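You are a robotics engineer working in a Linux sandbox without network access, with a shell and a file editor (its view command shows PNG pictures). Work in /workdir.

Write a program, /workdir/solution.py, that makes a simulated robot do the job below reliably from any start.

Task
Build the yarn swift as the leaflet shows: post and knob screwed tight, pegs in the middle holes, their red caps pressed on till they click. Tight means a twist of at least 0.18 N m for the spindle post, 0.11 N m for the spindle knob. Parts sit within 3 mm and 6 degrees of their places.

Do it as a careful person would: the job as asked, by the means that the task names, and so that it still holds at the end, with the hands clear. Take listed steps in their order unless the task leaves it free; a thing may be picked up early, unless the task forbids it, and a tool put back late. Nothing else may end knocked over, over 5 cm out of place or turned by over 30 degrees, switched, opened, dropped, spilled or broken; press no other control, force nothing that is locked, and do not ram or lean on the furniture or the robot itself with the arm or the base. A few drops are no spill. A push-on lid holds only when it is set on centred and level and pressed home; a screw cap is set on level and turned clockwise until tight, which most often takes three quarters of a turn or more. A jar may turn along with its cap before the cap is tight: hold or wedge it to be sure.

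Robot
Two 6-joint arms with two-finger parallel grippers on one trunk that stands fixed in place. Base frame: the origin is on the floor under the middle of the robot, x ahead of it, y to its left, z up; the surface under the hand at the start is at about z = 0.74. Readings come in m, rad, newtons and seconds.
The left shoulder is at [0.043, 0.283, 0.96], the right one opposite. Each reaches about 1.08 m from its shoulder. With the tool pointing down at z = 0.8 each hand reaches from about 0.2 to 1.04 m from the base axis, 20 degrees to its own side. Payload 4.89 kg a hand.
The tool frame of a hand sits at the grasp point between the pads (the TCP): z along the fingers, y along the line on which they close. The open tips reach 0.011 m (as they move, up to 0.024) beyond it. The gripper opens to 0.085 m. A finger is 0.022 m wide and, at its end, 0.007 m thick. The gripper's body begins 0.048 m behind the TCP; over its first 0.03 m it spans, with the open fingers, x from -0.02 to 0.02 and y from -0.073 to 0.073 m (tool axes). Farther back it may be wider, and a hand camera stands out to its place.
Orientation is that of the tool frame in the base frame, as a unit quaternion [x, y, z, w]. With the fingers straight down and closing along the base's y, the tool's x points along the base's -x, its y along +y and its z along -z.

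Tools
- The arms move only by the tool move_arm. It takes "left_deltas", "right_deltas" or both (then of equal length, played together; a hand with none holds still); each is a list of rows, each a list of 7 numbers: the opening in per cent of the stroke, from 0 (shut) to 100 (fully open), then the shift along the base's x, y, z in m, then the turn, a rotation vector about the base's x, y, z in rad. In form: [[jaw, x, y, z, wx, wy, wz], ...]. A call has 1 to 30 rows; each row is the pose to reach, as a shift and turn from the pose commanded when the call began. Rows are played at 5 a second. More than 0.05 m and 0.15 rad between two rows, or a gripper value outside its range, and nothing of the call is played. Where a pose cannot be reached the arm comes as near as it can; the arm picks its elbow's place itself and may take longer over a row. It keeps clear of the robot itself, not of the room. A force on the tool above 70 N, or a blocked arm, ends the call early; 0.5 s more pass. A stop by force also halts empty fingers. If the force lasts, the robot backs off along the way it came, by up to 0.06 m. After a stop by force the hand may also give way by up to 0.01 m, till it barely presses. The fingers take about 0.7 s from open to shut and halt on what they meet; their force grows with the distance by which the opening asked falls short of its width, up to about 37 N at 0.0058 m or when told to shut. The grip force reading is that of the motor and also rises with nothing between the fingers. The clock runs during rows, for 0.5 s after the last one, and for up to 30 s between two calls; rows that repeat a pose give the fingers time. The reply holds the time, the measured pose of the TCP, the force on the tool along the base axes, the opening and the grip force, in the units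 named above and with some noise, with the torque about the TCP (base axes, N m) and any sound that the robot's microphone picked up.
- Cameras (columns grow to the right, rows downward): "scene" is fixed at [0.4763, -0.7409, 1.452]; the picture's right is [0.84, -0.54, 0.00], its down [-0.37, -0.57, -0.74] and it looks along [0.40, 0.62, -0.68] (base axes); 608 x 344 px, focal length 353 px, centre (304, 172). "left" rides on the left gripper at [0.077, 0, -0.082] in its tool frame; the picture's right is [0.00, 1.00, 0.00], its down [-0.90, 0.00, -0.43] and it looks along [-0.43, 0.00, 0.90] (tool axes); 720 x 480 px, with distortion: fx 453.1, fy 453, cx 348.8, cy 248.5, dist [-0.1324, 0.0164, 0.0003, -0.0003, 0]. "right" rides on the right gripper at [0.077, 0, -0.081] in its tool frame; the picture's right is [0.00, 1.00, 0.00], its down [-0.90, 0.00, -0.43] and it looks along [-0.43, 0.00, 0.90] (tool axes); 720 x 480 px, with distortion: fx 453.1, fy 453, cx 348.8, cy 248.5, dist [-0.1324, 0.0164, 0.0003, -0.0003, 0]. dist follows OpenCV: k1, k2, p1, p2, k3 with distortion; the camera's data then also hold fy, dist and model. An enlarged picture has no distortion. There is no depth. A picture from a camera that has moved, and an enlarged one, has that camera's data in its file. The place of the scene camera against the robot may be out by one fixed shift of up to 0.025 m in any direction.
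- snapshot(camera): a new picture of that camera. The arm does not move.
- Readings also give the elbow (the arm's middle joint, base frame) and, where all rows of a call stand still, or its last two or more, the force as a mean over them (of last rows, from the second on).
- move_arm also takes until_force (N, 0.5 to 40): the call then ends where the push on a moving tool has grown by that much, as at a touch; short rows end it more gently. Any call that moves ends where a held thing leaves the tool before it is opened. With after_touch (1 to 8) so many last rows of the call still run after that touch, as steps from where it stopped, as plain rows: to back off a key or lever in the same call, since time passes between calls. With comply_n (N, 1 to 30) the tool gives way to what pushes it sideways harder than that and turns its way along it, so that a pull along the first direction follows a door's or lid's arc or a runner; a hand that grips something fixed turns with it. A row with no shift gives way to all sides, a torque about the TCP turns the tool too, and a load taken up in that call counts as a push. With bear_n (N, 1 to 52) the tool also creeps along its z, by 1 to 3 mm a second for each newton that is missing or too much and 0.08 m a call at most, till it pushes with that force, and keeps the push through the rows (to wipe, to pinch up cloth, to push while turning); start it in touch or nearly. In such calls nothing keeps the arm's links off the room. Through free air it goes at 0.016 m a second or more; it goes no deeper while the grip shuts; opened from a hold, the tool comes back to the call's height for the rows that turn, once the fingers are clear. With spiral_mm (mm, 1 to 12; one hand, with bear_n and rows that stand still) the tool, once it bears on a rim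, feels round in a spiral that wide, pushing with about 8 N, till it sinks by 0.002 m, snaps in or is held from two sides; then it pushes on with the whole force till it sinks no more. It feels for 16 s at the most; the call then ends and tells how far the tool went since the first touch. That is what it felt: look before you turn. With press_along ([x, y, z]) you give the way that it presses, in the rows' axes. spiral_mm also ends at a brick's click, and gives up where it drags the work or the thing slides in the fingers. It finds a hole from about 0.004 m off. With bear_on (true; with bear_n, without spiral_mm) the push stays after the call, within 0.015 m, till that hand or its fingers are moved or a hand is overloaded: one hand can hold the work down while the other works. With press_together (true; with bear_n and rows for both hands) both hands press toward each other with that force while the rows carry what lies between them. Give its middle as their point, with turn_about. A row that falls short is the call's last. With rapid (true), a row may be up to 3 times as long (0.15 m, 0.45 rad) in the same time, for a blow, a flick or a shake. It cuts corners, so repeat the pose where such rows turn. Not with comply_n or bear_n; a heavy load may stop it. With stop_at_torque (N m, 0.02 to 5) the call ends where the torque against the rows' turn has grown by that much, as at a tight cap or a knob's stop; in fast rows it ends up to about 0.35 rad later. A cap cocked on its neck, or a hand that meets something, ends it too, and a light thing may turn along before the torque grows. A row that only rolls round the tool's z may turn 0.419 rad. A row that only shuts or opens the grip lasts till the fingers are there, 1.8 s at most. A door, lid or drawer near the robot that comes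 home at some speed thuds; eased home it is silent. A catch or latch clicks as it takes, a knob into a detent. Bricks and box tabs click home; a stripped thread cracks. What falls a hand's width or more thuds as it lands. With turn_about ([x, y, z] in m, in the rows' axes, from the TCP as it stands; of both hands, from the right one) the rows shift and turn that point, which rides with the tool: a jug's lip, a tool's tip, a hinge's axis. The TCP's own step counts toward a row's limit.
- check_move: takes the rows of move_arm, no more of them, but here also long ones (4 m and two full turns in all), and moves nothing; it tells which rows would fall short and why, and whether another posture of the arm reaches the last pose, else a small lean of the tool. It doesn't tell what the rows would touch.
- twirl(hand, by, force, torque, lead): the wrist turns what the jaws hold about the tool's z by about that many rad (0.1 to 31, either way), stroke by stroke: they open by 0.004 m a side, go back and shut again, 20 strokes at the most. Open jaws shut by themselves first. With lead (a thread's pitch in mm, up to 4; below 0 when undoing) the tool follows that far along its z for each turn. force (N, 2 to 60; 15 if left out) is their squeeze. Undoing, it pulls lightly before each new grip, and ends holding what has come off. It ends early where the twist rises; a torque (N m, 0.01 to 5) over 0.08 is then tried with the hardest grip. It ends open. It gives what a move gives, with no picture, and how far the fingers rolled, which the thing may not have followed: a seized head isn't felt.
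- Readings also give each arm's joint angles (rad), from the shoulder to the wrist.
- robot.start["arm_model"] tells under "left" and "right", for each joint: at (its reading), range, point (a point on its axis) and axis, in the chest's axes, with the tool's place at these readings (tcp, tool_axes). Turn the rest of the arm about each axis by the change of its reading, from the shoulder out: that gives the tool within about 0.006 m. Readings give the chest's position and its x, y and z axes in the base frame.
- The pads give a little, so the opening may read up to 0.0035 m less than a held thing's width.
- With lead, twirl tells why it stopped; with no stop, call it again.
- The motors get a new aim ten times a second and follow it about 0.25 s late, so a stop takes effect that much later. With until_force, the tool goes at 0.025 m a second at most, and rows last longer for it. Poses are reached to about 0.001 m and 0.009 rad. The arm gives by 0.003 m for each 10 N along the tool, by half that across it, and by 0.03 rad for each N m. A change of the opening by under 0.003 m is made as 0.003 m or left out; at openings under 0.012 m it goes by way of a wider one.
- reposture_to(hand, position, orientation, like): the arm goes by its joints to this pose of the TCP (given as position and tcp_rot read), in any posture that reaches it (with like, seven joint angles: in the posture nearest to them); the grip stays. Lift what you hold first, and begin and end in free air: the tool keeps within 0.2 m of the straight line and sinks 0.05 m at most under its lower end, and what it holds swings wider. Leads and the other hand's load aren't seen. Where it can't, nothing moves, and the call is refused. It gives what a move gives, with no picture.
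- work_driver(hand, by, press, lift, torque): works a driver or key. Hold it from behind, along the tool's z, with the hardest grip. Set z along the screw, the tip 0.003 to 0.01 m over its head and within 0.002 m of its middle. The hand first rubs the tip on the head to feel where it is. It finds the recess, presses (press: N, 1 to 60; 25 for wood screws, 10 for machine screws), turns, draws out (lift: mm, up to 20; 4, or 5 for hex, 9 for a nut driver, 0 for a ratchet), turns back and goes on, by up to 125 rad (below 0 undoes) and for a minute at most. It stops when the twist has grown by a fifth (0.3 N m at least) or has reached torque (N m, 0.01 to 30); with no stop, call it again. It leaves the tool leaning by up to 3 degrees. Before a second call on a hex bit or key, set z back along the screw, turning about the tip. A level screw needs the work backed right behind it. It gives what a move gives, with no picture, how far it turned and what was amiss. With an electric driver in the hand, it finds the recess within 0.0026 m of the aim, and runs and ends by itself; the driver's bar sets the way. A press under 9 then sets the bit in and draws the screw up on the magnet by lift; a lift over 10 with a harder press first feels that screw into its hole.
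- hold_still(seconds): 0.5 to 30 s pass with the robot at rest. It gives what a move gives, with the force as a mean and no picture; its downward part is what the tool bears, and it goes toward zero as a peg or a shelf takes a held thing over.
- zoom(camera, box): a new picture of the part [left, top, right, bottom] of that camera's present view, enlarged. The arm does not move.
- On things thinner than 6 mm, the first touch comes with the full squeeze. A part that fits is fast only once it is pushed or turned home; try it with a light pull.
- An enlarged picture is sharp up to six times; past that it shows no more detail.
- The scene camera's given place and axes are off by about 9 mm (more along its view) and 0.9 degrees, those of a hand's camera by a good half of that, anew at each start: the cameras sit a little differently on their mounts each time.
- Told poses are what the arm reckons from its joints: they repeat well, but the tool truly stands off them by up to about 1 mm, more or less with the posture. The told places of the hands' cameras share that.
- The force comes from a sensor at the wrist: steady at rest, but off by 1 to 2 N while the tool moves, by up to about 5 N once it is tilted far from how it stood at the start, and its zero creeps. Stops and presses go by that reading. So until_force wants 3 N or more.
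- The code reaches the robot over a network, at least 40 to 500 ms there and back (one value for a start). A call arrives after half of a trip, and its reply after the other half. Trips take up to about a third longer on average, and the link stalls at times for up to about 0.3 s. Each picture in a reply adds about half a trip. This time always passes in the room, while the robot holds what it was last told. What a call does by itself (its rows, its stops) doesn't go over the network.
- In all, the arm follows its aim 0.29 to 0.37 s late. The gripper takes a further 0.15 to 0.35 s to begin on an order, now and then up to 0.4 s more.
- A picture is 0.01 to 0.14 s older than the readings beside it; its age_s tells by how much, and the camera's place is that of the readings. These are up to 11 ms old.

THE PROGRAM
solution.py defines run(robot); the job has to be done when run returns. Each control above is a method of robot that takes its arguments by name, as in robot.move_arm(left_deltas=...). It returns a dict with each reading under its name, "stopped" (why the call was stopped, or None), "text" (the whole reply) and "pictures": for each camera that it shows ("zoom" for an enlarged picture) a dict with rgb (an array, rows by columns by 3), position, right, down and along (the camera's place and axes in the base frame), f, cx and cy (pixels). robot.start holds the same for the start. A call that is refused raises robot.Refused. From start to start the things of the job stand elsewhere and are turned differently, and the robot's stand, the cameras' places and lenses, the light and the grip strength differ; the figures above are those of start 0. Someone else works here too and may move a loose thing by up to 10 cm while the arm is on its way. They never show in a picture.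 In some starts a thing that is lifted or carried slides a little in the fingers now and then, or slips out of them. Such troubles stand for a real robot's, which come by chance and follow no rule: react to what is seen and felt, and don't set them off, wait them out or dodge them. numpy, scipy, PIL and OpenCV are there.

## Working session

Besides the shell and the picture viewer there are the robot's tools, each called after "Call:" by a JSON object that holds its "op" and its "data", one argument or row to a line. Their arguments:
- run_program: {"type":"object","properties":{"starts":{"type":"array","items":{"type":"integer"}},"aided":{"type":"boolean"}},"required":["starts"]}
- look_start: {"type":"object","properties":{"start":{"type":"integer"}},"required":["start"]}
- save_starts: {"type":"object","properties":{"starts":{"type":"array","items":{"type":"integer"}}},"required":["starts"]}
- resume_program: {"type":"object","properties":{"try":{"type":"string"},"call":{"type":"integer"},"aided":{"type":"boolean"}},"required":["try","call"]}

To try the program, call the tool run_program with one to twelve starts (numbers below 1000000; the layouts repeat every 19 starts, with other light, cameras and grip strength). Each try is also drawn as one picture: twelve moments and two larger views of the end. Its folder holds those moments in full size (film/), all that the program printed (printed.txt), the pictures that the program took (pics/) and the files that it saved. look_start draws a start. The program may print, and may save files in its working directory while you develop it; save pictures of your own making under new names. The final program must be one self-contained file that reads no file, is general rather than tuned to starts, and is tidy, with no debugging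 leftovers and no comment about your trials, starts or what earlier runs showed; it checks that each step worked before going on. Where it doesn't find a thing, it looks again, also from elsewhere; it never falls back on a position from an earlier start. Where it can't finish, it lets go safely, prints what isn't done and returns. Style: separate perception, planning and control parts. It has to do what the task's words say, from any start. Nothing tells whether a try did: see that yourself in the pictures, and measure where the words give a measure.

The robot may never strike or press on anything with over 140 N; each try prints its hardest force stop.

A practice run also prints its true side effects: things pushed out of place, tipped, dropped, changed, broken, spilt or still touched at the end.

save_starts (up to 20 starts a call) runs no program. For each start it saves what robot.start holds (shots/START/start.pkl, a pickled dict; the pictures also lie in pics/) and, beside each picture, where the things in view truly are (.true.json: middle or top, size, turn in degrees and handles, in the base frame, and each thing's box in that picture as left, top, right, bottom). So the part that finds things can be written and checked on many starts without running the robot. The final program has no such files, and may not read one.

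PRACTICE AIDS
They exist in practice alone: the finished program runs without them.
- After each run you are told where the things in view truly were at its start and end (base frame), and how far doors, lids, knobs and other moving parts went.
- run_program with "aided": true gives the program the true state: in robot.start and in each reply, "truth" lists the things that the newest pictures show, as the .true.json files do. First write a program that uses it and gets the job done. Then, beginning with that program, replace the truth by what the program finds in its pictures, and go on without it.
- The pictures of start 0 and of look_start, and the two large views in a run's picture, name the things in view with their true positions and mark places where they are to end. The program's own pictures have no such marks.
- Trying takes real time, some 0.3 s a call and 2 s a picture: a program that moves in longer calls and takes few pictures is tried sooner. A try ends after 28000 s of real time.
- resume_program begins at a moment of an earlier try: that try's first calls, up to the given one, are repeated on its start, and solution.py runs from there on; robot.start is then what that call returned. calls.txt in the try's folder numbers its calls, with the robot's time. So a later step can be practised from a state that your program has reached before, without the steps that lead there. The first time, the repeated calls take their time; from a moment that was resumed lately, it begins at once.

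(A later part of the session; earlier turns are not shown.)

```bash
cd /workdir; cat src/e_job.py
```

```text
# ======================================================================================
# The job
# ======================================================================================

# Rounds of places to look at the table from: x, distance to the arm's own side, z, and the tool's tilt.
SURVEY_ROUNDS = (((0.62, 0.50, 1.17, 0.0), (0.78, 0.50, 1.17, 0.1), (0.78, 0.14, 1.17, 0.1), (0.62, 0.14, 1.17, 0.0)),
                 ((0.50, 0.32, 1.10, 0.3), (0.70, 0.66, 1.12, 0.2), (0.88, 0.60, 1.12, 0.4), (0.88, 0.32, 1.15, 0.4),
                  (0.70, 0.00, 1.12, 0.4)))
# Looks at the washers: the tool's lean, tilt and roll, its distance, and how far it stands aside.
CALIBRATION_LOOKS = ((0, 0, 0, 0.24, 0.10), (0, 0, 0, 0.24, -0.10), (0.35, 0, 0, 0.15, 0), (0, 0, 1.5, 0.14, 0),
                     (0, 0, 0, 0.14, 0), (0, 0, -1.5, 0.14, 0), (-0.35, 0, 0, 0.15, 0), (0, 0.25, 0, 0.18, 0))
# The heights over its place to which a part is lowered, and below which it has found its way in.
LOWERING = {"post": (-3 * MM, 7.5 * MM), "knob": (-3 * MM, 7.5 * MM), "washer": (-3 * MM, 8 * MM),
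            "peg": (0.7 * MM, 8 * MM), "cap": (1.8 * MM, 5.5 * MM)}
MOST_STEPS, MOST_TROUBLES = 90, 14


class Workshop:
    """The hands at the table: how they get about and how they look at things."""

    def __init__(self, robot):
        self.link = Link(robot)
        self.hands = {side: Hand(self.link, side) for side in ("left", "right")}
        self.scene = Scene()
        self.planner = Planner(self.scene, [hand.arm for hand in self.hands.values()])

    def travel(self, hand, tool, opening=None, parking=True):
        """Take a hand through free air to a pose, with the other one out of the way."""
        goal = hand.arm.posture(tool, 0.05)
        if goal is None:
            raise Trouble(f"a pose is out of the {hand.side} arm's reach")
        other = next(other for other in self.hands.values() if other is not hand)
        if parking:
            self.park(other)
        load = [] if other.load is None else other.load.solids()
        room = self.planner.room(more=arm_as_solids(other.arm, other.posture, other.width) + load)
        opening = hand.opening if opening is None else opening
        carried = hand.carried() if hand.load else np.vstack([hand.carried(), hand_spheres(round(opening, 3))])
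        stops = room.route(hand.arm, hand.posture, goal, carried)
        if stops is None:
            raise Trouble(f"there is no free way for the {hand.side} arm")
        hand.opening = opening
        hand.follow(stops)

    def park(self, hand):
        rest = pose((0.50, 0.52 * hand.arm.sign, 1.10), TOOL_DOWN)
        if np.linalg.norm(hand.tool[:3, 3] - rest[:3, 3]) > 0.02:
            self.travel(hand, rest, parking=False)

    def wide_views(self, hand, stops):
        views = []
        for x, y, z, tilt in stops:
            self.travel(hand, pose((x, y * hand.arm.sign, z), tool_rotation(0, tilt)))
            if hand.opening < JAW_STROKE - MM:
                hand.set_jaws(JAW_STROKE)
            views.append(hand.snapshot())
        return views

    def calibrate(self, hand, washers):
        """Look at the washers from several sides to learn how the hand's camera sits; give their poses."""
        views = []
        for farther, enough in ((0.0, 0.65), (0.03, 0.4)):
            middle = (washers[0][:3, 3] + washers[1][:3, 3]) / 2
            for lean, tilt, roll, distance, aside in CALIBRATION_LOOKS:
                twist = turn((1, 0, 0), lean) @ turn(UP, roll)
                tool = viewpoint(hand.arm, middle, distance + farther, aside, tilt, twist)
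                if tool is not None:
                    self.travel(hand, tool)
                    views.append(hand.close_up(middle, 0.062))
            mount, found, support = calibrate(views, washers, hand.mount)
            note(hand.side, mount * 1000, [w[:3, 3] * 1000 for w in found], support)
            if support > enough:
                hand.mount = mount
                return found
        raise Trouble(f"the {hand.side} camera could not be calibrated")

    def first_look(self):
        """Find the washers, calibrate the cameras on them, and then find everything else."""
        views, washers = {side: [] for side in self.hands}, []
        for stops in SURVEY_ROUNDS:
            for side, hand in self.hands.items():
                views[side] += self.wide_views(hand, stops)
            every = views["left"] + views["right"]
            if not washers and len(found := find_washers(every)) == 2:
                self.scene.leaflet, washers = find_leaflet(every), found
                for side in ("right", "left"):
                    washers = self.calibrate(self.hands[side], washers)
                    for view in views[side]:
                        view.mount_on(self.hands[side].mount)
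            if washers:
                find_fixtures(self.scene, every, washers)
                find_lost(self.scene, every)
                if not self.scene.in_state("lost"):
                    return
        raise Trouble("not found: " + ", ".join(part.kind for part in self.scene.in_state("lost")))

    def survey(self):
        """Look over the whole table again, and from further places where something is missing."""
        views = []
        for stops in SURVEY_ROUNDS:
            for hand in self.hands.values():
                views += self.wide_views(hand, stops)
            update_scene(self.scene, views)
            note("survey lost", [p.kind for p in self.scene.in_state("lost")])
            if not self.scene.in_state("lost"):
                return

    def look_at_swift(self, hand):
        self.travel(hand, viewpoint(hand.arm, self.scene.base[:3, 3], 0.33))
        if not refit_swift(self.scene, [hand.snapshot()]):
            raise Trouble("the swift is not where it was")

    def check_load(self, hand):
        frame = locate_load(hand.views_of(hand.load), hand.load, hand.tool, hand.pads)
        if frame is None:
            raise Trouble(f"the {hand.load.kind} does not sit right between the fingers")
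        hand.hold_at(frame)


class Builder(Workshop):
    """Carries out the planner's moves until the swift stands."""

    # Taking and leaving parts

    def approach(self, hand, move, parking=True):
        """Go over a part and look where it is exactly; give the tool's pose for the grasp."""
        part, grasp = move.part, move.grasp
        note("PICK", part.kind, "seat" if move.seat else "by", hand.side, grasp.cost, move.cost, part.frame[:3, 3], hand.arm.posture(grasp.at(part.frame)))
        self.travel(hand, hover_over(hand.arm, grasp.at(part.frame), HOVER), grasp.opening, parking)
        frame = locate_part(self.scene, hand.views_of(part), part)
        if frame is None:
            if part.state == "loose":
                part.settle(None)
            raise Trouble(f"the {part.kind} is not where it was")
        change, part.frame = change_between(part.frame, frame), frame
        if np.linalg.norm(change[:3]) > 0.012 or np.linalg.norm(change[3:]) > 0.3:
            raise Surprise(f"the {part.kind} lies another way")
        hand.slide(hover_over(hand.arm, grasp.at(frame), 0.05))
        return grasp.at(frame)

    def straddle(self, hand, move):
        """Come down with a finger on either side of a part."""
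        tool = self.approach(hand, move)
        stopped = hand.slide(tool, 5 * MM, until_force=6)
        note(" down", stopped, (hand.tool - tool)[:3, 3] * 1000)
        if stopped and hand.tool[2, 3] > tool[2, 3] + 2 * MM:
            raise Trouble(f"something is in the way to the {move.part.kind}")

    def grip(self, hand, move):
        self.straddle(hand, move)
        if move.part.kind == "washer" and move.part.frame[2, 3] < TABLE_Z + 3 * MM:
            hand.slide(shifted(hand.aim, -UP * 6 * MM), 1.5 * MM, until_force=3)
            note(" touched", (hand.tool - move.grasp.at(move.part.frame))[2, 3] * 1000, hand.force)
        if not hand.grip(move.grasp.width):
            hand.set_jaws(move.grasp.opening)
            raise Trouble(f"the {move.part.kind} could not be gripped")
        note(" closed", hand.width * 1000, hand.force)

    def leave(self, hand, frame):
        hand.let_go(frame)
        hand.rise()
        hand.refine_aim()

    def push_along(self, hand, move, force):
        """Follow a move's way with the fingers about its bar; give where that ends, or None if it is blocked."""
        error = move.part.frame @ inverse(move.drag[0])
        tools = drag_tools(move.grasp, [error @ frame for frame in move.drag])
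        stopped = hand.play(tools[1:] + tools[-1:], until_force=force)
        note(" dragged", stopped, hand.force)
        return None if stopped else error @ move.goal

    def drag(self, hand, move):
        """Pull a bar or the whole swift over the table."""
        self.grip(hand, move)
        start = hand.tool
        frame = self.push_along(hand, move, 12)
        hand.set_jaws(move.grasp.width + RELEASE_PLAY)
        if move.seat is None:
            move.part.settle(frame)
        else:
            self.scene.shift_swift((hand.tool - start)[:3, 3] * (1, 1, 0))
        if frame is None:
            raise Trouble(f"the {move.part.kind} met something")
        hand.rise(step=6 * MM)
        if move.seat is not None:
            self.survey()

    def nudge(self, hand, move):
        """Push a part over the table with shut fingers, and look where it has gone."""
        self.straddle(hand, move)
        self.push_along(hand, move, 6)
        move.part.settle(None)
        hand.slide(shifted(hand.aim, 0.1 * (move.drag[0] - move.goal)[:3, 3]))
        hand.rise(step=6 * MM)
        self.survey()

    def turn_arms(self, hand, move):
        """Nudge the swift's arms round without gripping them, so that they do not rock."""
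        self.straddle(hand, move)
        frame = self.push_along(hand, move, 6)
        if frame is None:
            raise Trouble("the swift's arms met something")
        self.scene.move_swift(self.scene.base, frame @ inverse(move.seat.place))
        hand.rise(step=6 * MM)
        self.look_at_swift(hand)

    def set_down(self, hand, goal, sure=True):
        """Put the load on the table or into its rack; when not sure, leave it wherever it touches."""
        kind = hand.load.kind
        self.travel(hand, hover_over(hand.arm, goal @ hand.grasp.tool, 0.045))
        if sure:
            self.check_load(hand)
        short = hand.lower(goal, 0.035, -3 * MM)
        if kind == "peg" and short > 3 * MM:
            short = hand.feel_for_hole(goal)
        if short > 4 * MM + hand.grasp.drop and sure:
            raise Trouble(f"something is in the way of the {kind}")
        self.leave(hand, shifted(goal, (hand.load.frame - goal)[:3, 3] * (1, 1, 0)))

    def hand_over(self, giver, move):
        """Hold a bar up for the other hand, which takes it over its top face and lays it down."""
        part, taker, grasp = move.part, self.hands[move.partner.arm.side], move.partner.grasp
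        self.travel(giver, move.goal @ giver.grasp.tool)
        self.check_load(giver)
        giver.slide(move.goal @ giver.grasp.tool)
        self.travel(taker, drawn_back(grasp.at(part.frame)), grasp.opening, parking=False)
        if taker.slide(grasp.at(part.frame), 5 * MM, until_force=6) or not taker.grip(grasp.width):
            taker.withdraw(grasp.opening)
            raise Trouble(f"the {part.kind} could not be taken over")
        note(" TAKEN OVER", taker.width * 1000, taker.force, giver.force)
        giver.load = None
        taker.take_on(part, grasp)
        part.origin = move.partner.goal
        giver.withdraw(move.grasp.opening)
        self.set_down(taker, move.partner.goal)

    # Putting parts into the swift

    def bring(self, hand, seat, twin):
        """Take the load over its seat and look at both; give the pose that it has to take."""
        scene, room = self.scene, self.planner.room()
        over = shifted(scene.place_of(seat) @ twin @ hand.grasp.tool, UP * (seat.entry + 0.02))
        self.travel(hand, seat_viewpoint(hand.arm, room, over, mouth_of(scene, seat), seat.kind, hand.grasp))
        self.check_load(hand)
        refit_swift(scene, [hand.snapshot()], hand.load.solids())
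        view = hand.close_up(mouth_of(scene, seat), 0.035 if seat.kind == "upper base" else 0.02)
        place = locate_seat(scene, view, seat, hand.load.solids())
        if place is None:
            raise Trouble(f"the seat of the {seat.kind} is not where it was")
        tool = place @ twin @ hand.grasp.tool
        askew = seat.kind in TWISTS and (flat_distance(tool, place) > 2.5 * MM or tool[2, 2] > -0.999)
        if askew or room.gap_along(hand.arm, [shifted(tool, UP * 6 * MM)], hand_spheres(round(hand.width, 3))) < 0:
            raise Trouble(f"the {seat.kind} has to be gripped anew")
        hand.slide(shifted(tool, UP * (seat.entry + 0.02)))
        return place @ twin

    def level_off(self, hand, goal):
        """Raise a load that has slid down on its way in, so that it does not hold the swift's arm down."""
        frame = locate_load(hand.views_of(hand.load), hand.load, hand.tool, hand.pads, self.scene.solids())
        if frame is not None and frame[2, 3] < hand.load.frame[2, 3] - 2 * MM:
            note(" LEVEL OFF", (frame - hand.load.frame)[:3, 3] * 1000)
            hand.slide(shifted(hand.aim, UP * (goal[2, 3] - frame[2, 3])), 1.5 * MM)

    def insert(self, hand, move):
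        """Lower the load into its seat, looking again where it misses; give the pose that it has there."""
        seat = move.seat
        twin = pose(rotation=(inverse(self.scene.place_of(seat)) @ move.goal)[:3, :3])
        end, found = LOWERING.get(seat.kind, (-3 * MM, 3 * MM))
        for _ in range(3):
            goal = self.bring(hand, seat, twin)
            short = hand.lower(goal, seat.entry + 5 * MM, end)
            if seat.kind in ("peg", "cap"):
                self.level_off(hand, shifted(goal, UP * end))
            else:
                for _ in range(2):
                    short = hand.feel_for_hole(goal) if short > found else short
                if short < seat.entry:
                    self.scene.shift_swift((hand.load.frame - goal)[:3, 3] * (1, 1, 0))
            if short < found:
                return goal
            hand.rise(seat.entry + 0.02 - short, 3 * MM)
        raise Trouble(f"the {seat.kind} does not go into its seat")

    def screw_on(self, hand, seat):
        """Screw down the gripped part that sits on its thread."""
        try:
            hand.screw(seat.entry - 3 * MM, TWISTS[seat.kind])
        finally:
            hand.set_jaws(hand.grasp.width + RELEASE_PLAY)
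        seat.fast = True
        hand.rise()
        self.look_at_swift(hand)

    def press_on(self, moves):
        """Press caps home from above with shut fingers, all at once."""
        hands, tops = [self.hands[move.arm.side] for move in moves], []
        for hand, move in zip(hands, moves):
            tool = self.approach(hand, move, parking=hand is hands[0])
            tops.append(poke(to_world(move.part.frame, (0, 0, CAP_HEIGHT)), tool[:3, :3]))
            hand.set_jaws(0.0)
        loose = [move.seat for move in moves if not move.seat.fast]
        snaps = press_till_snaps(hands, tops, len(loose), 42)
        for i, seat in enumerate(loose):
            seat.fast, seat.presses = i < snaps, seat.presses + 1
        for hand in hands:
            hand.rise(0.03)
        if snaps < len(loose):
            raise Trouble("a cap does not click")

    def fit(self, hand, move):
        """Build the load into the swift and look that it sits there."""
        part, seat = move.part, move.seat
        if seat.kind == "lower base":
            self.set_down(hand, move.goal)
            self.scene.move_swift(part.frame, part.frame)
            goal = part.frame
        else:
            goal = self.insert(hand, move)
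        if seat.kind in TWISTS:
            hand.load = None
            self.scene.fill(seat, part)
            self.screw_on(hand, seat)
            return
        if hand.load is not None:
            self.leave(hand, goal)
        self.scene.fill(seat, part)
        frame = locate_part(self.scene, hand.views_of(part), part)
        if frame is None or flat_distance(frame, part.frame) > 5 * MM:
            raise Trouble(f"the {part.kind} is not seen in its seat")

    # The course of the job

    def choose_site(self):
        site = self.scene.site = self.planner.choose_site()
        self.scene.move_swift(site, site)

    def carry_out(self, move):
        hand, built = self.hands[move.arm.side], move.part.state == "built"
        self.link.sounds = ""
        if move.drag and built and move.seat.turns:
            self.turn_arms(hand, move)
        elif move.drag:
            (self.drag if move.grasp.width else self.nudge)(hand, move)
        elif built and move.part.kind == "cap":
            self.press_on([move, move.partner] if move.partner else [move])
        elif built:
            self.grip(hand, move)
            hand.grasp = move.grasp
            self.screw_on(hand, move.seat)
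        else:
            self.grip(hand, move)
            hand.take_on(move.part, move.grasp)
            hand.rise()
            self.check_load(hand)
            if move.partner:
                self.hand_over(hand, move)
            elif move.seat is None:
                self.set_down(hand, move.goal)
            else:
                self.fit(hand, move)
        if "thud" in self.link.sounds:
            raise Trouble("something fell")

    def empty_hands(self):
        """Draw the hands up out of the work and put back what they hold."""
        for hand in self.hands.values():
            hand.back_off()
            if hand.load is not None:
                move = self.planner.put_back(hand.arm, hand.load, hand.grasp)
                self.set_down(hand, hand.load.origin if move is None else move.goal, sure=False)

    def build(self):
        """Work through the leaflet; after any trouble, and once at the end, look at everything anew."""
        unsure, checked, troubles = False, False, 0
        for _ in range(MOST_STEPS):
            tried = []
            try:
                if unsure:
                    self.empty_hands()
                    self.survey()
                    unsure, checked = False, True
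                elif move := self.planner.next_move():
                    checked, tried = False, [move.grasp.at(move.part.frame)]
                    self.carry_out(move)
                elif checked:
                    return
                else:
                    unsure = True
            except Trouble as trouble:
                print("Looking again:", trouble)
                note("TROUBLE", trouble)
                unsure, troubles = not isinstance(trouble, Surprise), troubles + 1
                self.planner.failed += tried * unsure
                if troubles > MOST_TROUBLES:
                    break
            save_state(self)
        raise Trouble("the job does not get on")

    def stand_clear(self):
        self.empty_hands()
        for hand in self.hands.values():
            self.park(hand)


def run(robot):
    builder = Builder(robot)
    try:
        builder.first_look()
        builder.choose_site()
        builder.build()
        print("The swift is built.")
    except Trouble as trouble:
        missing = [seat.kind for seat in builder.scene.seats if not seat.fast]
        print(f"Stopped, as {trouble}. Not in place: {', '.join(missing)}.")
    try:
        builder.stand_clear()
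    except Trouble as trouble:
        print(f"The hands could not be parked, as {trouble}.")
```

```bash
cd /workdir; cat exp/x50.py; cat dev/x50.py; cat dev/pegstat.py
```

```text
# experiment: what the arms do while a peg goes in
import random
_open=Scene.open_seats
def open_seats(self):
    s=_open(self)
    if s and s[0].kind=='peg':
        order=sorted(self.steps[-2],key=lambda x:self.place_of(x)[1,3]); order=[order[1],order[3],order[2],order[0]]
        return [x for x in order if x in s][:1]
    return s
Scene.open_seats=open_seats
class Done(Exception): pass
class Watch:
    def __init__(s,w,seat):
        s.w,s.seat=w,seat; s.L,s.R=w.hands['left'],w.hands['right']
        w.travel(s.L,viewpoint(s.L.arm,w.scene.base[:3,3]+UP*0.09,0.36,tilt=1.05),parking=False); s.zero=np.zeros(4); s.zero=s.one()
    def one(s):
        c=s.w.scene; v=s.L.snapshot(); seats=c.built(True)[:2]; P=pose((0,0,0.075)); mem=[(SHAPES[x.kind],inverse(P)@x.place) for x in seats]
        ob=arm_as_solids(s.R.arm,s.R.posture,.02)+[x for q in c.built(True)[2:] for x in q.part.solids()]
        rotor=c.rotor; f=fit_shape([v],mem,rotor@P,(1*MM,1*MM,.3*MM,.05,.05,.05),ob,reach=7*MM)
        if f.support<.6:
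            rotor=fit_cross([v],seats,c.rotor,(MM,MM,0,0,0,.1),ob).frame; f=fit_shape([v],mem,rotor@P,(1*MM,1*MM,.3*MM,.05,.05,.05),ob,reach=7*MM)
        place=(rotor@s.seat.place)[:3,3]; rad=(place-rotor[:3,3])*(1,1,0); rad/=np.linalg.norm(rad); ch=change_between(rotor@P,f.frame)
        d=to_world(f.frame@inverse(rotor@P),place)-place; s.sup=f.support
        return np.array([d[2]*1000,ch[3:]@rad*140,(to_world(f.frame@inverse(rotor@P),place)-s.__dict__.setdefault('p0',place))@rad*1000,np.degrees(yaw_of(f.frame))*2.44])-s.zero
    def many(s,n):
        r=np.array([s.one() for _ in range(n)]); return r,' '.join('[%.1f %.1f %.1f %.1f]'%tuple(x) for x in r)+' s%.2f'%s.sup
_insert=Builder.insert
def insert(self,hand,move):
    seat=move.seat; c=self.scene; n=sum(x.kind=='peg' for x in c.built(True))
    if seat.kind!='peg' or hand.side!='right' or n in(1,2) or (n==0 and getattr(self,'stepped',0)): return _insert(self,hand,move)
    self.stepped=1; rnd=random.Random(int(hand.mount[0]*1e7)); twin=pose(rotation=(inverse(c.place_of(seat))@move.goal)[:3,:3])
    self.bring(hand,seat,twin); W=Watch(self,seat); self.park=lambda h:None
    def dev(goal,rad):
        d=(hand.load.frame-goal)[:3,3]*1000; return 'r%5.2f t%5.2f h%5.1f'%(d@rad,d@np.cross(UP,rad),d[2])
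    try:
        trials=[(-.9,0),(-.45,0),(0,0),(.45,0),(.9,0),(0,.8)] if n==0 else [(e,0) for e in (.45,0,-.45)]*8
        if n==0: rnd.shuffle(trials)
        else: trials=trials[rnd.randrange(3):]
        for er,et in trials:
            goal=self.bring(hand,seat,twin); rad=(goal-c.base)[:3,3]*(1,1,0); rad/=np.linalg.norm(rad)
            g=shifted(goal,(er*rad+et*np.cross(UP,rad))*MM)@hand.grasp.tool
            hand.slide(shifted(g,UP*21*MM)); note('X trial',n,er,et,dev(goal,rad),W.many(1)[1])
            if n==0:
                for h in (16.5,15,13.5,12,10,7,4,1):
                    hand.slide(shifted(g,UP*h*MM),2*MM); note('X  step',dev(goal,rad),W.many(1)[1],hand.force)
            else:
                st=hand.slide(shifted(g,UP*.7*MM),2*MM,until_force=4); r,t=W.many(2); note('X  in',dev(goal,rad),t,hand.force,'STOP' if st else '')
                if abs(r[0]-r[1]).max()>.6 or abs(r[:,1]).max()>2 or W.sup<.6:
                    note('X  MOVING',W.many(4)[1]); hand.play([hand.aim]*10); r,t=W.many(3); note('X  waited',t)
                    if np.ptp(r,axis=0).max()>.6:
                        hand.slide(shifted(g,-UP*14*MM),2*MM,until_force=5); note('X  pressed',dev(goal,rad),W.many(3)[1],hand.force)
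                        hand.slide(shifted(g,UP*.7*MM),.8*MM); note('X  eased',W.many(3)[1])
            hand.slide(shifted(g,UP*21*MM),2*MM); r,t=W.many(2 if n else 1); note('X  out',t)
            if n and np.ptp(r,axis=0).max()>.6: note('X  MOVING OUT',W.many(4)[1]); hand.play([hand.aim]*10); note('X  waited',W.many(3)[1])
            hand.slide(shifted(g,UP*36*MM))
            if 'thud' in self.link.sounds: note('X THUD'); raise Done
    finally: del self.park
    if n: raise Done
    return _insert(self,hand,move)
Builder.insert=insert
MOST_TROUBLES=6
def run(robot):
    try:
        w=begin(robot)
        try: w.build()
        except Trouble as e: note('GAVE UP',e)
    except Done: note('DONE')
    except Exception: note('CRASH',traceback.format_exc()); print(traceback.format_exc()[-600:])
import re,glob,sys,numpy as np
B=sys.argv[1] if len(sys.argv)>1 else '050'
num=r'(-?[\d.]+)'
rows=[]
for run in sorted(glob.glob(f'/workdir/runs/{B}_start*'),key=lambda r:int(r.split('start')[1])):
    L=[l for l in open(run+'/log.txt') if ' X' in l[:8]]; trials=[]
    for l in L:
        if 'X trial' in l: trials.append([l])
        elif trials: trials[-1].append(l)
    s=run.split('start')[1]; line=''; line0=''
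    for t in trials:
        n,er,et=t[0].split()[3:6]; txt=''.join(t)
        rs=[float(x) for x in re.findall(r' r *'+num+' t',txt)]
        if n=='0':
            z=[float(x) for x in re.findall(r'h *-?[\d.]+ \['+num,txt)]
            line0+=' (%.1f t%s: %.1f)'%(np.mean(rs[2:6]),et,min(z)-z[0])
        else:
            ev='MOVING [' in txt; out='MOVING OUT' in txt and not ev
            line+=' %+.1f/%+.1f%s%s'%(rs[0],rs[1],'!!' if ev else '','^^' if out else '')+('T' if 'THUD' in txt else '')
            rows.append((float(er),(rs[0]+rs[1])/2,ev,out))
    print(s,'step',line0); print('   cont',line)
rows=np.array(rows)
for e in(-.45,0,.45): m=rows[:,0]==e; print(e,m.sum(),rows[m,2].sum(),rows[m,3].sum())
for a in np.arange(-1.25,1.3,.25): m=(rows[:,1]>=a)&(rows[:,1]<a+.25); print('%.2f'%a,m.sum(),rows[m,2].sum(),rows[m,3].sum())
import glob,re,sys
for run in sorted(glob.glob('/workdir/runs/04[7-9]_start*')+glob.glob('/workdir/runs/05*_start*')):
    try: L=open(run+'/log.txt').read().split('\n')
    except: continue
    n=0; i=0
    blocks=[]; cur=None
    for l in L:
        if ' PICK ' in l:
            cur=[l] if 'PICK peg seat' in l else None
            if cur: blocks.append(cur)
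        elif cur is not None: cur.append(l)
    for b in blocks:
        t='\n'.join(b)
        if 'lowered' not in t: continue
        n+=1
        side=b[0].split()[4]
        seat=re.findall(r'seat peg (\[.*?\])',t); low=re.findall(r'lowered (\[.*?\]) (\[.*?\])',t); ins=re.findall(r'inspect peg (\[.*?\]) ([\d.]+)',t)
        flag=' '.join(k for k in('thud','LEVEL','TROUBLE','SLID') if k in t)
        print(run.split('/')[-1],n,side[0],b[0].split()[0],seat[-1] if seat else '',low[-1],ins[1] if len(ins)>1 else '',flag)
```

```bash
cd /workdir; sed -n 1,480p src/c_planning.py
```

```text
# ======================================================================================
# Planning
# ======================================================================================

TOOL_DOWN = np.diag([-1.0, 1.0, -1.0])


def tool_rotation(yaw, tilt=0.0):
    """Fingers down with the camera on the side opposite to yaw, then tilted to point toward yaw."""
    return turn(UP, yaw) @ turn((0, 1, 0), -tilt) @ TOOL_DOWN


class Arm:
    """Kinematics of one arm in its elbow-up posture.

    A posture is: heading, shoulder, elbow, the wrist's pitch and side lean, and the tool's roll.
    """
    UPPER, FOREARM, OFFSET, WRIST, TOOL = 0.425, 0.392, 0.1333, 0.0997, 0.242
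    LOW = np.array([-2.0, -0.9, 0.30, -0.9, -1.15, -2.98])
    HIGH = np.array([2.0, 1.6, 2.65, 1.4, 1.15, 2.98])

    def __init__(self, side):
        self.side = side
        self.sign = 1 if side == "left" else -1
        self.shoulder = np.array([0.06, 0.42 * self.sign, 0.96])

    def bearing(self, point):
        """The heading of the arm's plane when its wrist is over a point."""
        x, y = point[:2] - self.shoulder[:2]
        return np.arctan2(y, x) + self.sign * np.arcsin(self.OFFSET / max(np.hypot(x, y), self.OFFSET))

    def posture(self, tool, slack=0.0):
        """The posture that puts the tool at a pose, or None; slack widens the joints' limits."""
        wrist = tool[:3, 3] - self.TOOL * tool[:3, 2]
        bearing = self.bearing(wrist)
        outward, across = heading(bearing), heading(bearing + np.pi / 2)
        pitch = np.arctan2(tool[:3, 2] @ outward, -tool[2, 2])
        link = outward * np.cos(pitch) + UP * np.sin(pitch)
        reach = wrist - self.WRIST * link - self.shoulder
        far, high = reach @ outward, reach[2]
        cosine = (far ** 2 + high ** 2 - self.UPPER ** 2 - self.FOREARM ** 2) / (2 * self.UPPER * self.FOREARM)
        if abs(cosine) > 1 + 0.1 * slack:
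            return None
        cosine = np.clip(cosine, -1, 1)
        elbow = np.arccos(cosine)
        shoulder = np.arctan2(far, high) - np.arctan2(self.FOREARM * np.sin(elbow), self.UPPER + self.FOREARM * cosine)
        lean = np.arcsin(np.clip(tool[:3, 2] @ across, -1, 1))
        roll = np.arctan2(link @ tool[:3, 1], -link @ tool[:3, 0])
        posture = np.array([bearing, shoulder, elbow, pitch, lean, roll])
        return posture if ((posture > self.LOW - slack) & (posture < self.HIGH + slack)).all() else None

    def skeleton(self, posture):
        """The tool's pose, and the links as (one end, other end, radius)."""
        bearing, shoulder, elbow, pitch, lean, roll = posture
        outward, inward = heading(bearing), -self.sign * heading(bearing + np.pi / 2)
        knee = self.shoulder + self.UPPER * (outward * np.sin(shoulder) + UP * np.cos(shoulder))
        joint = knee + self.FOREARM * (outward * np.sin(shoulder + elbow) + UP * np.cos(shoulder + elbow))
        link = outward * np.cos(pitch) + UP * np.sin(pitch)
        wrist = joint + self.OFFSET * inward + self.WRIST * link
        rotation = tool_rotation(bearing, pitch) @ turn((1, 0, 0), -lean) @ turn(UP, roll)
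        links = [(self.shoulder + 0.137 * inward, knee + 0.137 * inward, 0.075), (knee, joint, 0.060),
                 (joint - 0.02 * inward, joint + self.OFFSET * inward, 0.055),
                 (wrist - (self.WRIST + 0.02) * link, wrist, 0.052),
                 (wrist - 0.025 * rotation[:, 2], wrist + 0.07 * rotation[:, 2], 0.048)]
        return pose(wrist + self.TOOL * rotation[:, 2], rotation), links

    def tool(self, posture):
        return self.skeleton(posture)[0]

    def spheres(self, posture, carried):
        """Spheres for the links and for what the tool carries, in the base frame."""
        tool, links = self.skeleton(posture)
        rows = [moved_spheres(carried, tool)]
        for start, end, radius in links:
            centres = np.linspace(start, end, int(np.linalg.norm(end - start) / 0.04) + 2)
            rows.append(np.column_stack([centres, np.full(len(centres), radius)]))
        return np.vstack(rows)

    def sweep(self, start, end, step, angle):
        """Postures on the way from one to another, in steps that the tool keeps within."""
        a, middle, b = (self.tool(p) for p in (start, (start + end) / 2, end))
        length = np.linalg.norm(middle[:3, 3] - a[:3, 3]) + np.linalg.norm(b[:3, 3] - middle[:3, 3])
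        change = end - start
        swing = max(np.linalg.norm([*change[3:5], change[5] - change[0]]), abs(change[5]), abs(change[0]))
        count = int(max(length / step, swing / angle)) + 1
        return np.linspace(start, end, count + 1)[1:]


@functools.lru_cache(maxsize=None)
def hand_spheres(opening):
    return np.vstack([solid.spheres() for solid in finger_solids(opening) + HAND_BODY])


@functools.lru_cache(maxsize=None)
def part_spheres(kind):
    return np.vstack([solid.spheres() for solid in SHAPES[kind].solids])


def moved_spheres(spheres, frame):
    return np.column_stack([to_world(frame, spheres[:, :3]), spheres[:, 3]])


def placed_spheres(kind, frame):
    return moved_spheres(part_spheres(kind), frame)


def solids_near(solids, low, high, margin):
    """Those solids that may come within a margin of the box between two corners."""
    for solid in solids:
        extent = abs(solid.frame[:3, :3]) @ solid.half + margin
        if ((solid.frame[:3, 3] + extent > low) & (solid.frame[:3, 3] - extent < high)).all():
            yield solid


def clearance(spheres, solids, enough=0.03):
    """The least gap between spheres and solids, counted up to 'enough'."""
    low, high = (spheres[:, :3] - spheres[:, 3:]).min(0), (spheres[:, :3] + spheres[:, 3:]).max(0)
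    return min([enough] + [(solid.distance(spheres[:, :3]) - spheres[:, 3]).min()
                           for solid in solids_near(solids, low, high, enough)])


def runs_into(spheres, offset, solids, margin):
    """Tell whether spheres that slide by an offset come nearer to solids than a margin, and than they were."""
    gaps = [clearance(spheres + np.append(offset * share, 0), solids) for share in np.linspace(0, 1, 12)]
    return min(gaps) < min(gaps[0] - 1.5 * MM, margin)


def share_in_sight(tool, points, solids, margin=0.0):
    """The share of some points that solids do not hide from the camera on a tool."""
    eye, seen = to_world(tool, CAMERA_PLACE), np.ones(len(points), bool)
    for solid in solids_near(solids, np.minimum(points.min(0), eye), np.maximum(points.max(0), eye), margin):
        seen &= ~solid.hides(eye, points, margin)
    return seen.mean()


class Room:
    """What an arm has to keep clear of."""

    def __init__(self, solids, table_edge, failed=()):
        self.solids, self.table_edge, self.failed = list(solids), table_edge, failed

    def penalty(self, tool):
        """What it costs to try a pose that is much like one that has led to trouble."""
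        return sum(flat_distance(tool, other) < 0.02 and np.linalg.norm(change_between(tool, other)[3:]) < 0.3
                   for other in self.failed)

    def gap(self, arm, posture, carried):
        """The least gap to things; the table counts with a bonus, as its height is known well."""
        spheres = arm.spheres(posture, carried)
        over = spheres[spheres[:, 0] + spheres[:, 3] > self.table_edge]
        above = (over[:, 2] - over[:, 3]).min(initial=np.inf) - TABLE_Z
        return clearance(spheres, self.solids) if above > 0.5 * MM else -1.0

    def gap_along(self, arm, tools, carried):
        """The least gap over some tool poses; below zero where one is out of reach."""
        postures = [arm.posture(tool) for tool in tools]
        if any(posture is None for posture in postures) or np.ptp(postures, axis=0).max() > 1.5:
            return -1.0
        least = np.inf
        for posture in postures:
            least = min(least, self.gap(arm, posture, carried))
            if least < 0:
                break
        return least

    def open_above(self, arm, tool, carried):
        """Tell whether the tool can rise from a pose till it is above everything."""
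        stops = raised(arm, arm.posture(tool), TABLE_Z + 0.23)
        return stops is not None and all(self.gap(arm, posture, carried) > 6 * MM
                                         for a, b in zip(stops, stops[1:]) for posture in arm.sweep(a, b, 0.035, 0.2))

    def route(self, arm, start, end, carried):
        """Postures to pass through from start to end, as low as things allow, or None.

        The gap asked for is less near an end that itself lies close to something.
        """
        solids = self.solids + [box((self.table_edge, -1.0, 0.6), (1.6, 1.0, TABLE_Z))]
        ends = [(arm.tool(posture)[:3, 3], clearance(arm.spheres(posture, carried), solids))
                for posture in (start, end)]

        def free(posture, margin):
            point = arm.tool(posture)[:3, 3]
            need = min(gap - MM + 0.2 * max(np.linalg.norm(point - place) - 0.08, 0) for place, gap in ends)
            return clearance(arm.spheres(posture, carried), solids) > min(need, margin)

        hub = np.append(arm.posture(pose((0.62, 0.25 * arm.sign, 1.08), TOOL_DOWN))[:5], (start[5] + end[5]) / 2)
        heights = (0, 0.84, 0.89, 0.94, 1.0, 1.06, 1.13)
        for margin, via, height in itertools.product((12 * MM, 3 * MM), ([], [hub]), heights):
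            rise, fall = raised(arm, start, height), raised(arm, end, height)
            if rise is None or fall is None:
                continue
            stops = rise + via + fall[::-1]
            if all(free(posture, margin) for a, b in zip(stops, stops[1:]) for posture in arm.sweep(a, b, 0.015, 0.07)):
                return stops
        return None


def raised(arm, posture, height):
    """Postures that lift the tool to a height, drawing it in where the reach asks for that."""
    stops, tool = [posture], arm.tool(posture)
    while tool[2, 3] < height - MM:
        tool = shifted(tool, UP * min(0.06, height - tool[2, 3]))
        for _ in range(12):
            if arm.posture(tool, 0.03) is not None:
                break
            tool = shifted(tool, -0.01 * heading(posture[0]))
        else:
            return None
        stops.append(arm.posture(tool, 0.03))
    return stops


def link_solids(arm, posture):
    solids = []
    for start, end, radius in arm.skeleton(posture)[1]:
        rotation = Rotation.align_vectors([end - start], [UP])[0].as_matrix()
        solids.append(cylinder(radius, -radius, np.linalg.norm(end - start) + radius).placed(pose(start, rotation)))
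    return solids


def arm_as_solids(arm, posture, opening):
    tool = arm.tool(posture)
    return [solid.placed(tool) for solid in finger_solids(opening) + HAND_BODY] + link_solids(arm, posture)


# --------------------------------------------------------------------------------------
# Grasps
# --------------------------------------------------------------------------------------

@dataclass(eq=False)
class Grasp:
    tool: np.ndarray        # the tool's pose in the frame of the held part
    width: float
    opening: float          # of the jaws while they come down
    cost: float
    tip: np.ndarray = field(default_factory=pose)       # how the part tips as leaning fingers shut on it
    drop: float = 0.0       # from how high over its goal the part may be let go

    def at(self, frame):
        """The tool's pose to take a part that rests at a frame."""
        return frame @ self.tip @ self.tool


# Width between the pads, height of the grip's middle, and lowest height of the finger tips.
GRIPS = {"lower base": (BASE_WIDTH, 0.012, 0.003), "upper base": (BASE_WIDTH, 0.012, 0.003),
         "lower arm": (ARM_WIDTH, 0.010, 0.002), "upper arm": (ARM_WIDTH, 0.010, 0.002),
         "post": (0.028, 0.033, 0.024), "washer": (0.028, 0.0015, -0.005), "spacer": (0.036, 0.006, 0.0015),
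         "knob": (0.030, 0.016, 0.008), "peg": (0.015, 0.048, 0.036), "cap": (0.024, 0.010, 0.001)}
TILTS = (0.0, 0.15, -0.15, 0.3, -0.3)
WIDE_TILTS = TILTS + (0.45, -0.45, 0.6, -0.6, 0.72)
RIGHTING_TILTS = (-0.8, -0.55, -0.3, 0.0, 0.3, 0.6, 0.7, 0.8, 0.9, 1.0)
LEANS = (0.0, 0.1, -0.1, 0.2, -0.2)
BAR_OFFSETS = (0.038, -0.038, 0.055, -0.055)
RELEASE_PLAY = 9 * MM


def pinch(point, yaw, tilt, width, lowest, off_middle=6 * MM):
    """The tool pose whose pads close on a point while their corners stay above a height."""
    rotation = tool_rotation(yaw, tilt)
    toward_corner = np.clip(0.012 * tilt, -off_middle, off_middle)
    spare = point[2] - lowest - (FINGER_HALF_WIDTH - abs(toward_corner)) * abs(np.sin(tilt))
    depth = min(spare / np.cos(tilt), 0.014)
    return pose(point - rotation @ (toward_corner, 0, finger_reach(width) - depth), rotation)


def poke(point, rotation):
    """The tool pose whose shut finger tips rest on a point, near their lowest edge."""
    toward_corner = np.clip(-0.03 * rotation[2, 0], -6 * MM, 6 * MM)
    return pose(point - rotation @ (toward_corner, 0, finger_reach(0.0)), rotation)


def fits_hand(kind, grasp):
    solids = [solid.placed(inverse(grasp.tool)) for solid in SHAPES[kind].solids]
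    return clearance(hand_spheres(round(grasp.width + RELEASE_PLAY, 3)), solids) > 3 * MM


def twins(kind, frame):
    """Poses in which a part looks the same as in the given one."""
    count = 2 if kind in BARS else 24
    return [frame @ upright(0, 0, 0, yaw) for yaw in np.arange(count) * 2 * np.pi / count]


@functools.lru_cache(maxsize=None)
def upright_grasps(kind, tilts, offsets=(0.0,), leans=(0.0,), floor=-1.0):
    """Ways to take a part that stands as it should, with the finger tips above a floor.

    An offset puts a bar's middle toward the camera; a lean tips the bar over one of its long edges.
    """
    width, height, lowest = GRIPS[kind]
    grasps = []
    for tilt, offset, lean, play in itertools.product(tilts, offsets, leans, (0.016, RELEASE_PLAY)):
        cost = 2 * abs(tilt) + 12 * abs(offset) + 8 * abs(lean) + 0.4 * (offset < 0) + 0.3 * (play < 0.012)
        tool = pinch(np.array([offset, 0, height + 0.013 * abs(lean)]), 0, tilt, width,
                     max(lowest, floor) + 0.013 * abs(lean))
        edge = pose((0, -np.sign(lean) * width / 2, 0))
        tip = edge @ pose(rotation=turn((1, 0, 0), lean)) @ inverse(edge)
        if fits_hand(kind, Grasp(tool, width, width + play, cost)):
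            grasps += [Grasp(twin @ tool, width, width + play, cost, twin @ tip @ inverse(twin))
                       for twin in twins(kind, np.eye(4))]
    return grasps


def overturned_grasps(part):
    """Ways to take a bar over whichever face is uppermost, with the fingers slanting along it."""
    quarters = round(np.arctan2(part.frame[2, 1], part.frame[2, 2]) / (np.pi / 2))
    width, height = BARS[part.kind][1:3][::-1 if quarters % 2 else 1]
    level = pose(body_middle(part.kind), turn((1, 0, 0), -quarters * np.pi / 2))
    grasps = []
    for tilt, offset, depth in itertools.product((0.6, -0.6, 0.3, -0.3), BAR_OFFSETS, (0.016, 0.011, 0.008)):
        tool = pinch(np.array([offset, 0, (height - depth) / 2]), 0, tilt, width, height / 2 - depth)
        cost = 12 * abs(offset) - abs(tilt) - 100 * depth + 2.2
        grasps += [Grasp(twin @ tool, width, width + 0.012, cost) for twin in twins(part.kind, level)]
    return [grasp for grasp in grasps if fits_hand(part.kind, grasp)]


def toppled_grasps(part):
    """Ways to take a part that does not stand, such that the wrist can turn it further up."""
    if part.kind in BARS:
        return overturned_grasps(part)
    width, height, _ = GRIPS[part.kind]
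    heights = {"post": (0.024,), "peg": (height, 0.068, 0.008)}.get(part.kind, (height,))
    askew = {"cap": (0, 0.5, -0.5, 1.0, -1.0), "knob": (0, 0.45, -0.45)}.get(part.kind, (0,))
    toward_foot = np.arctan2(-part.frame[1, 2], -part.frame[0, 2])
    yaws = toward_foot + (np.arange(6) * np.pi / 6 if part.frame[2, 2] < -0.98 else np.array(askew))
    squat = part.kind not in ("post", "peg")
    lowest, off_middle, drop = (MM, 0.0, 4 * MM) if squat else (2 * MM, 6 * MM, 0.0)
    grasps = []
    for z, yaw, tilt, flip, play in itertools.product(heights, yaws, RIGHTING_TILTS, (1, -1), (0.02, RELEASE_PLAY)):
        point = to_world(part.frame, UP * z)
        point[2] = max(point[2], TABLE_Z + 0.013 * squat)
        tool = inverse(part.frame) @ pinch(point, yaw + np.pi * (flip < 0), flip * tilt, width, TABLE_Z + lowest, off_middle)
        cost = 0.5 * (play < 0.012) + 2 * abs(tool[2, 1]) + 40 * abs(z - heights[0])
        grasps.append(Grasp(tool, width, width + play, cost, drop=drop))
    return [grasp for grasp in grasps if fits_hand(part.kind, grasp)]


def from_above(grasps):
    """Those grasps in which the hand can stand the part upright."""
    return [grasp for grasp in grasps if grasp.tool[2, 2] < -0.55 and abs(grasp.tool[2, 1]) < 0.05]


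def stands(part):
    return part.frame[2, 2] > 0.95


def table_floor(part):
    """The table's height under an upright part, with a little to spare."""
    return round(max(TABLE_Z - part.frame[2, 3] + 0.8 * MM, -5 * MM), 4)


def grasps_to_seat(part):
    """Grasps that are exact enough to put a part into the swift with."""
    if not stands(part):
        return from_above(toppled_grasps(part)) if part.kind == "peg" else []
    if part.kind == "lower base":
        return grasps_to_table(part)
    if part.kind in BARS:
        return upright_grasps(part.kind, TILTS, BAR_OFFSETS)
    return upright_grasps(part.kind, TILTS[:1] if part.kind in TWISTS else TILTS, floor=table_floor(part))


def grasps_to_table(part):
    """Grasps that are good for carrying a part; a bar gives too little hold in the middle of an open notch."""
    if not stands(part):
        return toppled_grasps(part)
    if part.kind in BARS:
        shoulder = BARS[part.kind][3] / 2
        middle = (shoulder, -shoulder) if part.kind.startswith("lower") else (0.0,)
        return upright_grasps(part.kind, WIDE_TILTS, middle + BAR_OFFSETS, LEANS)
    return upright_grasps(part.kind, WIDE_TILTS, floor=table_floor(part))


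def grasps_to_tow(part):
    """Grasps by which a part of the swift pulls all of it along; the post is taken by the tip of its spindle."""
    if part.kind != "post":
        return upright_grasps(part.kind, TILTS, BAR_OFFSETS if part.kind in BARS else (0.0,))
    return [Grasp(twin @ pinch(UP * 0.082, 0, tilt, 6 * MM, 0.077), 6 * MM, 0.022, 2 * abs(tilt))
            for tilt in TILTS for twin in twins(part.kind, np.eye(4))]


def pushes(part, direction):
    """Poses of the shut fingers just behind a part, from which they push it along a heading."""
    point = np.append(to_world(part.frame, body_middle(part.kind))[:2], TABLE_Z + 0.01)
    spheres, grasps = hand_spheres(0.0), []
    for yaw, tilt, aside in itertools.product((np.pi, np.pi / 2, -np.pi / 2), (0.0, 0.3, -0.3, 0.6, -0.6), (0, 1, -1)):
        tool = pinch(point + 7 * MM * aside * heading(direction + np.pi / 2), direction + yaw, tilt, 0.0, TABLE_Z + 2 * MM)
        while clearance(moved_spheres(spheres, tool), part.solids()) < 4 * MM:
            tool = shifted(tool, -3 * MM * heading(direction))
        grasps.append(Grasp(inverse(part.frame) @ tool, 0.0, 0.0, 2 * abs(tilt) + abs(aside) + 0.3 * (yaw != np.pi)))
    return grasps


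def grasps_to_drag(part):
    end = BARS[part.kind][0] / 2 - 0.015
    return upright_grasps(part.kind, (0.0, 0.3, -0.3, 0.6, -0.6), tuple(end * np.array([0.5, 0.75, 1, -0.5, -0.75, -1])),
                          LEANS + (0.3, -0.3))


# --------------------------------------------------------------------------------------
# Picking and placing
# --------------------------------------------------------------------------------------

HOVER = 0.055
LEAST_GAP = 2.5 * MM


def posture_cost(arm, tool):
    """How awkward a pose is for an arm; infinite where it is out of reach."""
    posture = arm.posture(tool)
    if posture is None:
        return np.inf
    _, _, elbow, _, lean, roll = np.abs(posture)
    return 0.15 * roll + 0.3 * lean + 1.5 * max(0, 0.75 - elbow) + max(0, roll - 2.6)


def hover_over(arm, tool, height):
    """The pose from which the tool comes down, drawn in a little where the reach asks for that."""
    hover = shifted(tool, UP * height)
    for _ in range(3):
        if arm.posture(hover) is None:
            hover = shifted(hover, -4 * MM * heading(arm.bearing(tool[:3, 3])))
    return hover


def drawn_back(tool):
    return shifted(tool, -0.05 * tool[:3, 2])


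def viewpoint(arm, point, distance, aside=0.0, tilt=0.0, twist=np.eye(3)):
    """A pose from which the hand's camera sees a point, as upright as the arm's reach allows; or None."""
    for slant in np.arange(0, 0.8, 0.1):
        rotation = tool_rotation(arm.bearing(point), slant + tilt) @ twist
        tool = pose(point - rotation @ (0.02, aside, distance), rotation)
        if posture_cost(arm, tool) < 0.6:
            return tool
    return None


def seat_viewpoint(arm, room, over, mouth, kind, grasp):
    """A pose beside the one over a seat, from which the camera sees the seat's mouth past the fingers and their load."""
    held = [solid.placed(inverse(grasp.tool)) for solid in SHAPES[kind].solids] + finger_solids(grasp.width)
    carried = np.vstack([hand_spheres(round(grasp.width, 3)), placed_spheres(kind, inverse(grasp.tool))])
    marks = mouth + np.array(list(itertools.product((-4 * MM, 4 * MM), repeat=3)))
    asides = [(0, y, 0) for y in (0.06, -0.06, 0.09, -0.09, 0.04, -0.04)] if kind in BARS else [(-0.03, 0, 0), (-0.015, 0, 0)]
    looks = [shifted(over, over[:3, :3] @ aside * (1, 1, 0)) for aside in asides]
    free = [look for look in looks if room.gap_along(arm, [look, over], carried) > 5 * MM]
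    return max(free, key=lambda look: share_in_sight(look, marks, [solid.placed(look) for solid in held], 2 * MM), default=over)


def line_between(start, end, step, angle=0.08):
    """Poses on the straight way from one to another, with both ends."""
    change = change_between(start, end)
    count = int(max(np.linalg.norm(change[:3]) / step, np.linalg.norm(change[3:]) / angle)) + 1
    return [changed(start, change * share) for share in np.linspace(0, 1, count + 1)]


def path_cost(arm, room, tools, opening):
    gap = room.gap_along(arm, tools, hand_spheres(round(opening, 3)))
    return 60 * max(0.0, 0.015 - gap) if gap > LEAST_GAP else np.inf


def descent_cost(arm, room, tool, opening, height, load=np.empty((0, 4))):
    """The cost of coming down to a pose and of leaving it; load gives spheres in the tool frame."""
    hover = hover_over(arm, tool, height)
    cost = path_cost(arm, room, line_between(tool, hover, 0.02), opening)
    carried = np.vstack([hand_spheres(round(opening, 3)), load])
    return cost if cost < np.inf and room.open_above(arm, hover, carried) else np.inf


def picks(arms, room, part, grasps, lifted=True, in_sight=0.55):
    """The ways to take a part that are in reach, in sight and free, as cost, arm and grasp, the easiest first."""
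    points = placed_spheres(part.kind, part.frame)[:, :3]
    tools = [(grasp, grasp.at(part.frame)) for grasp in grasps]
    options = [(posture_cost(arm, tool) + grasp.cost + room.penalty(tool), arm, grasp, tool)
               for arm in arms for grasp, tool in tools]
    for cost, arm, grasp, tool in sorted(options, key=lambda option: option[0]):
        if cost == np.inf:
            return
```

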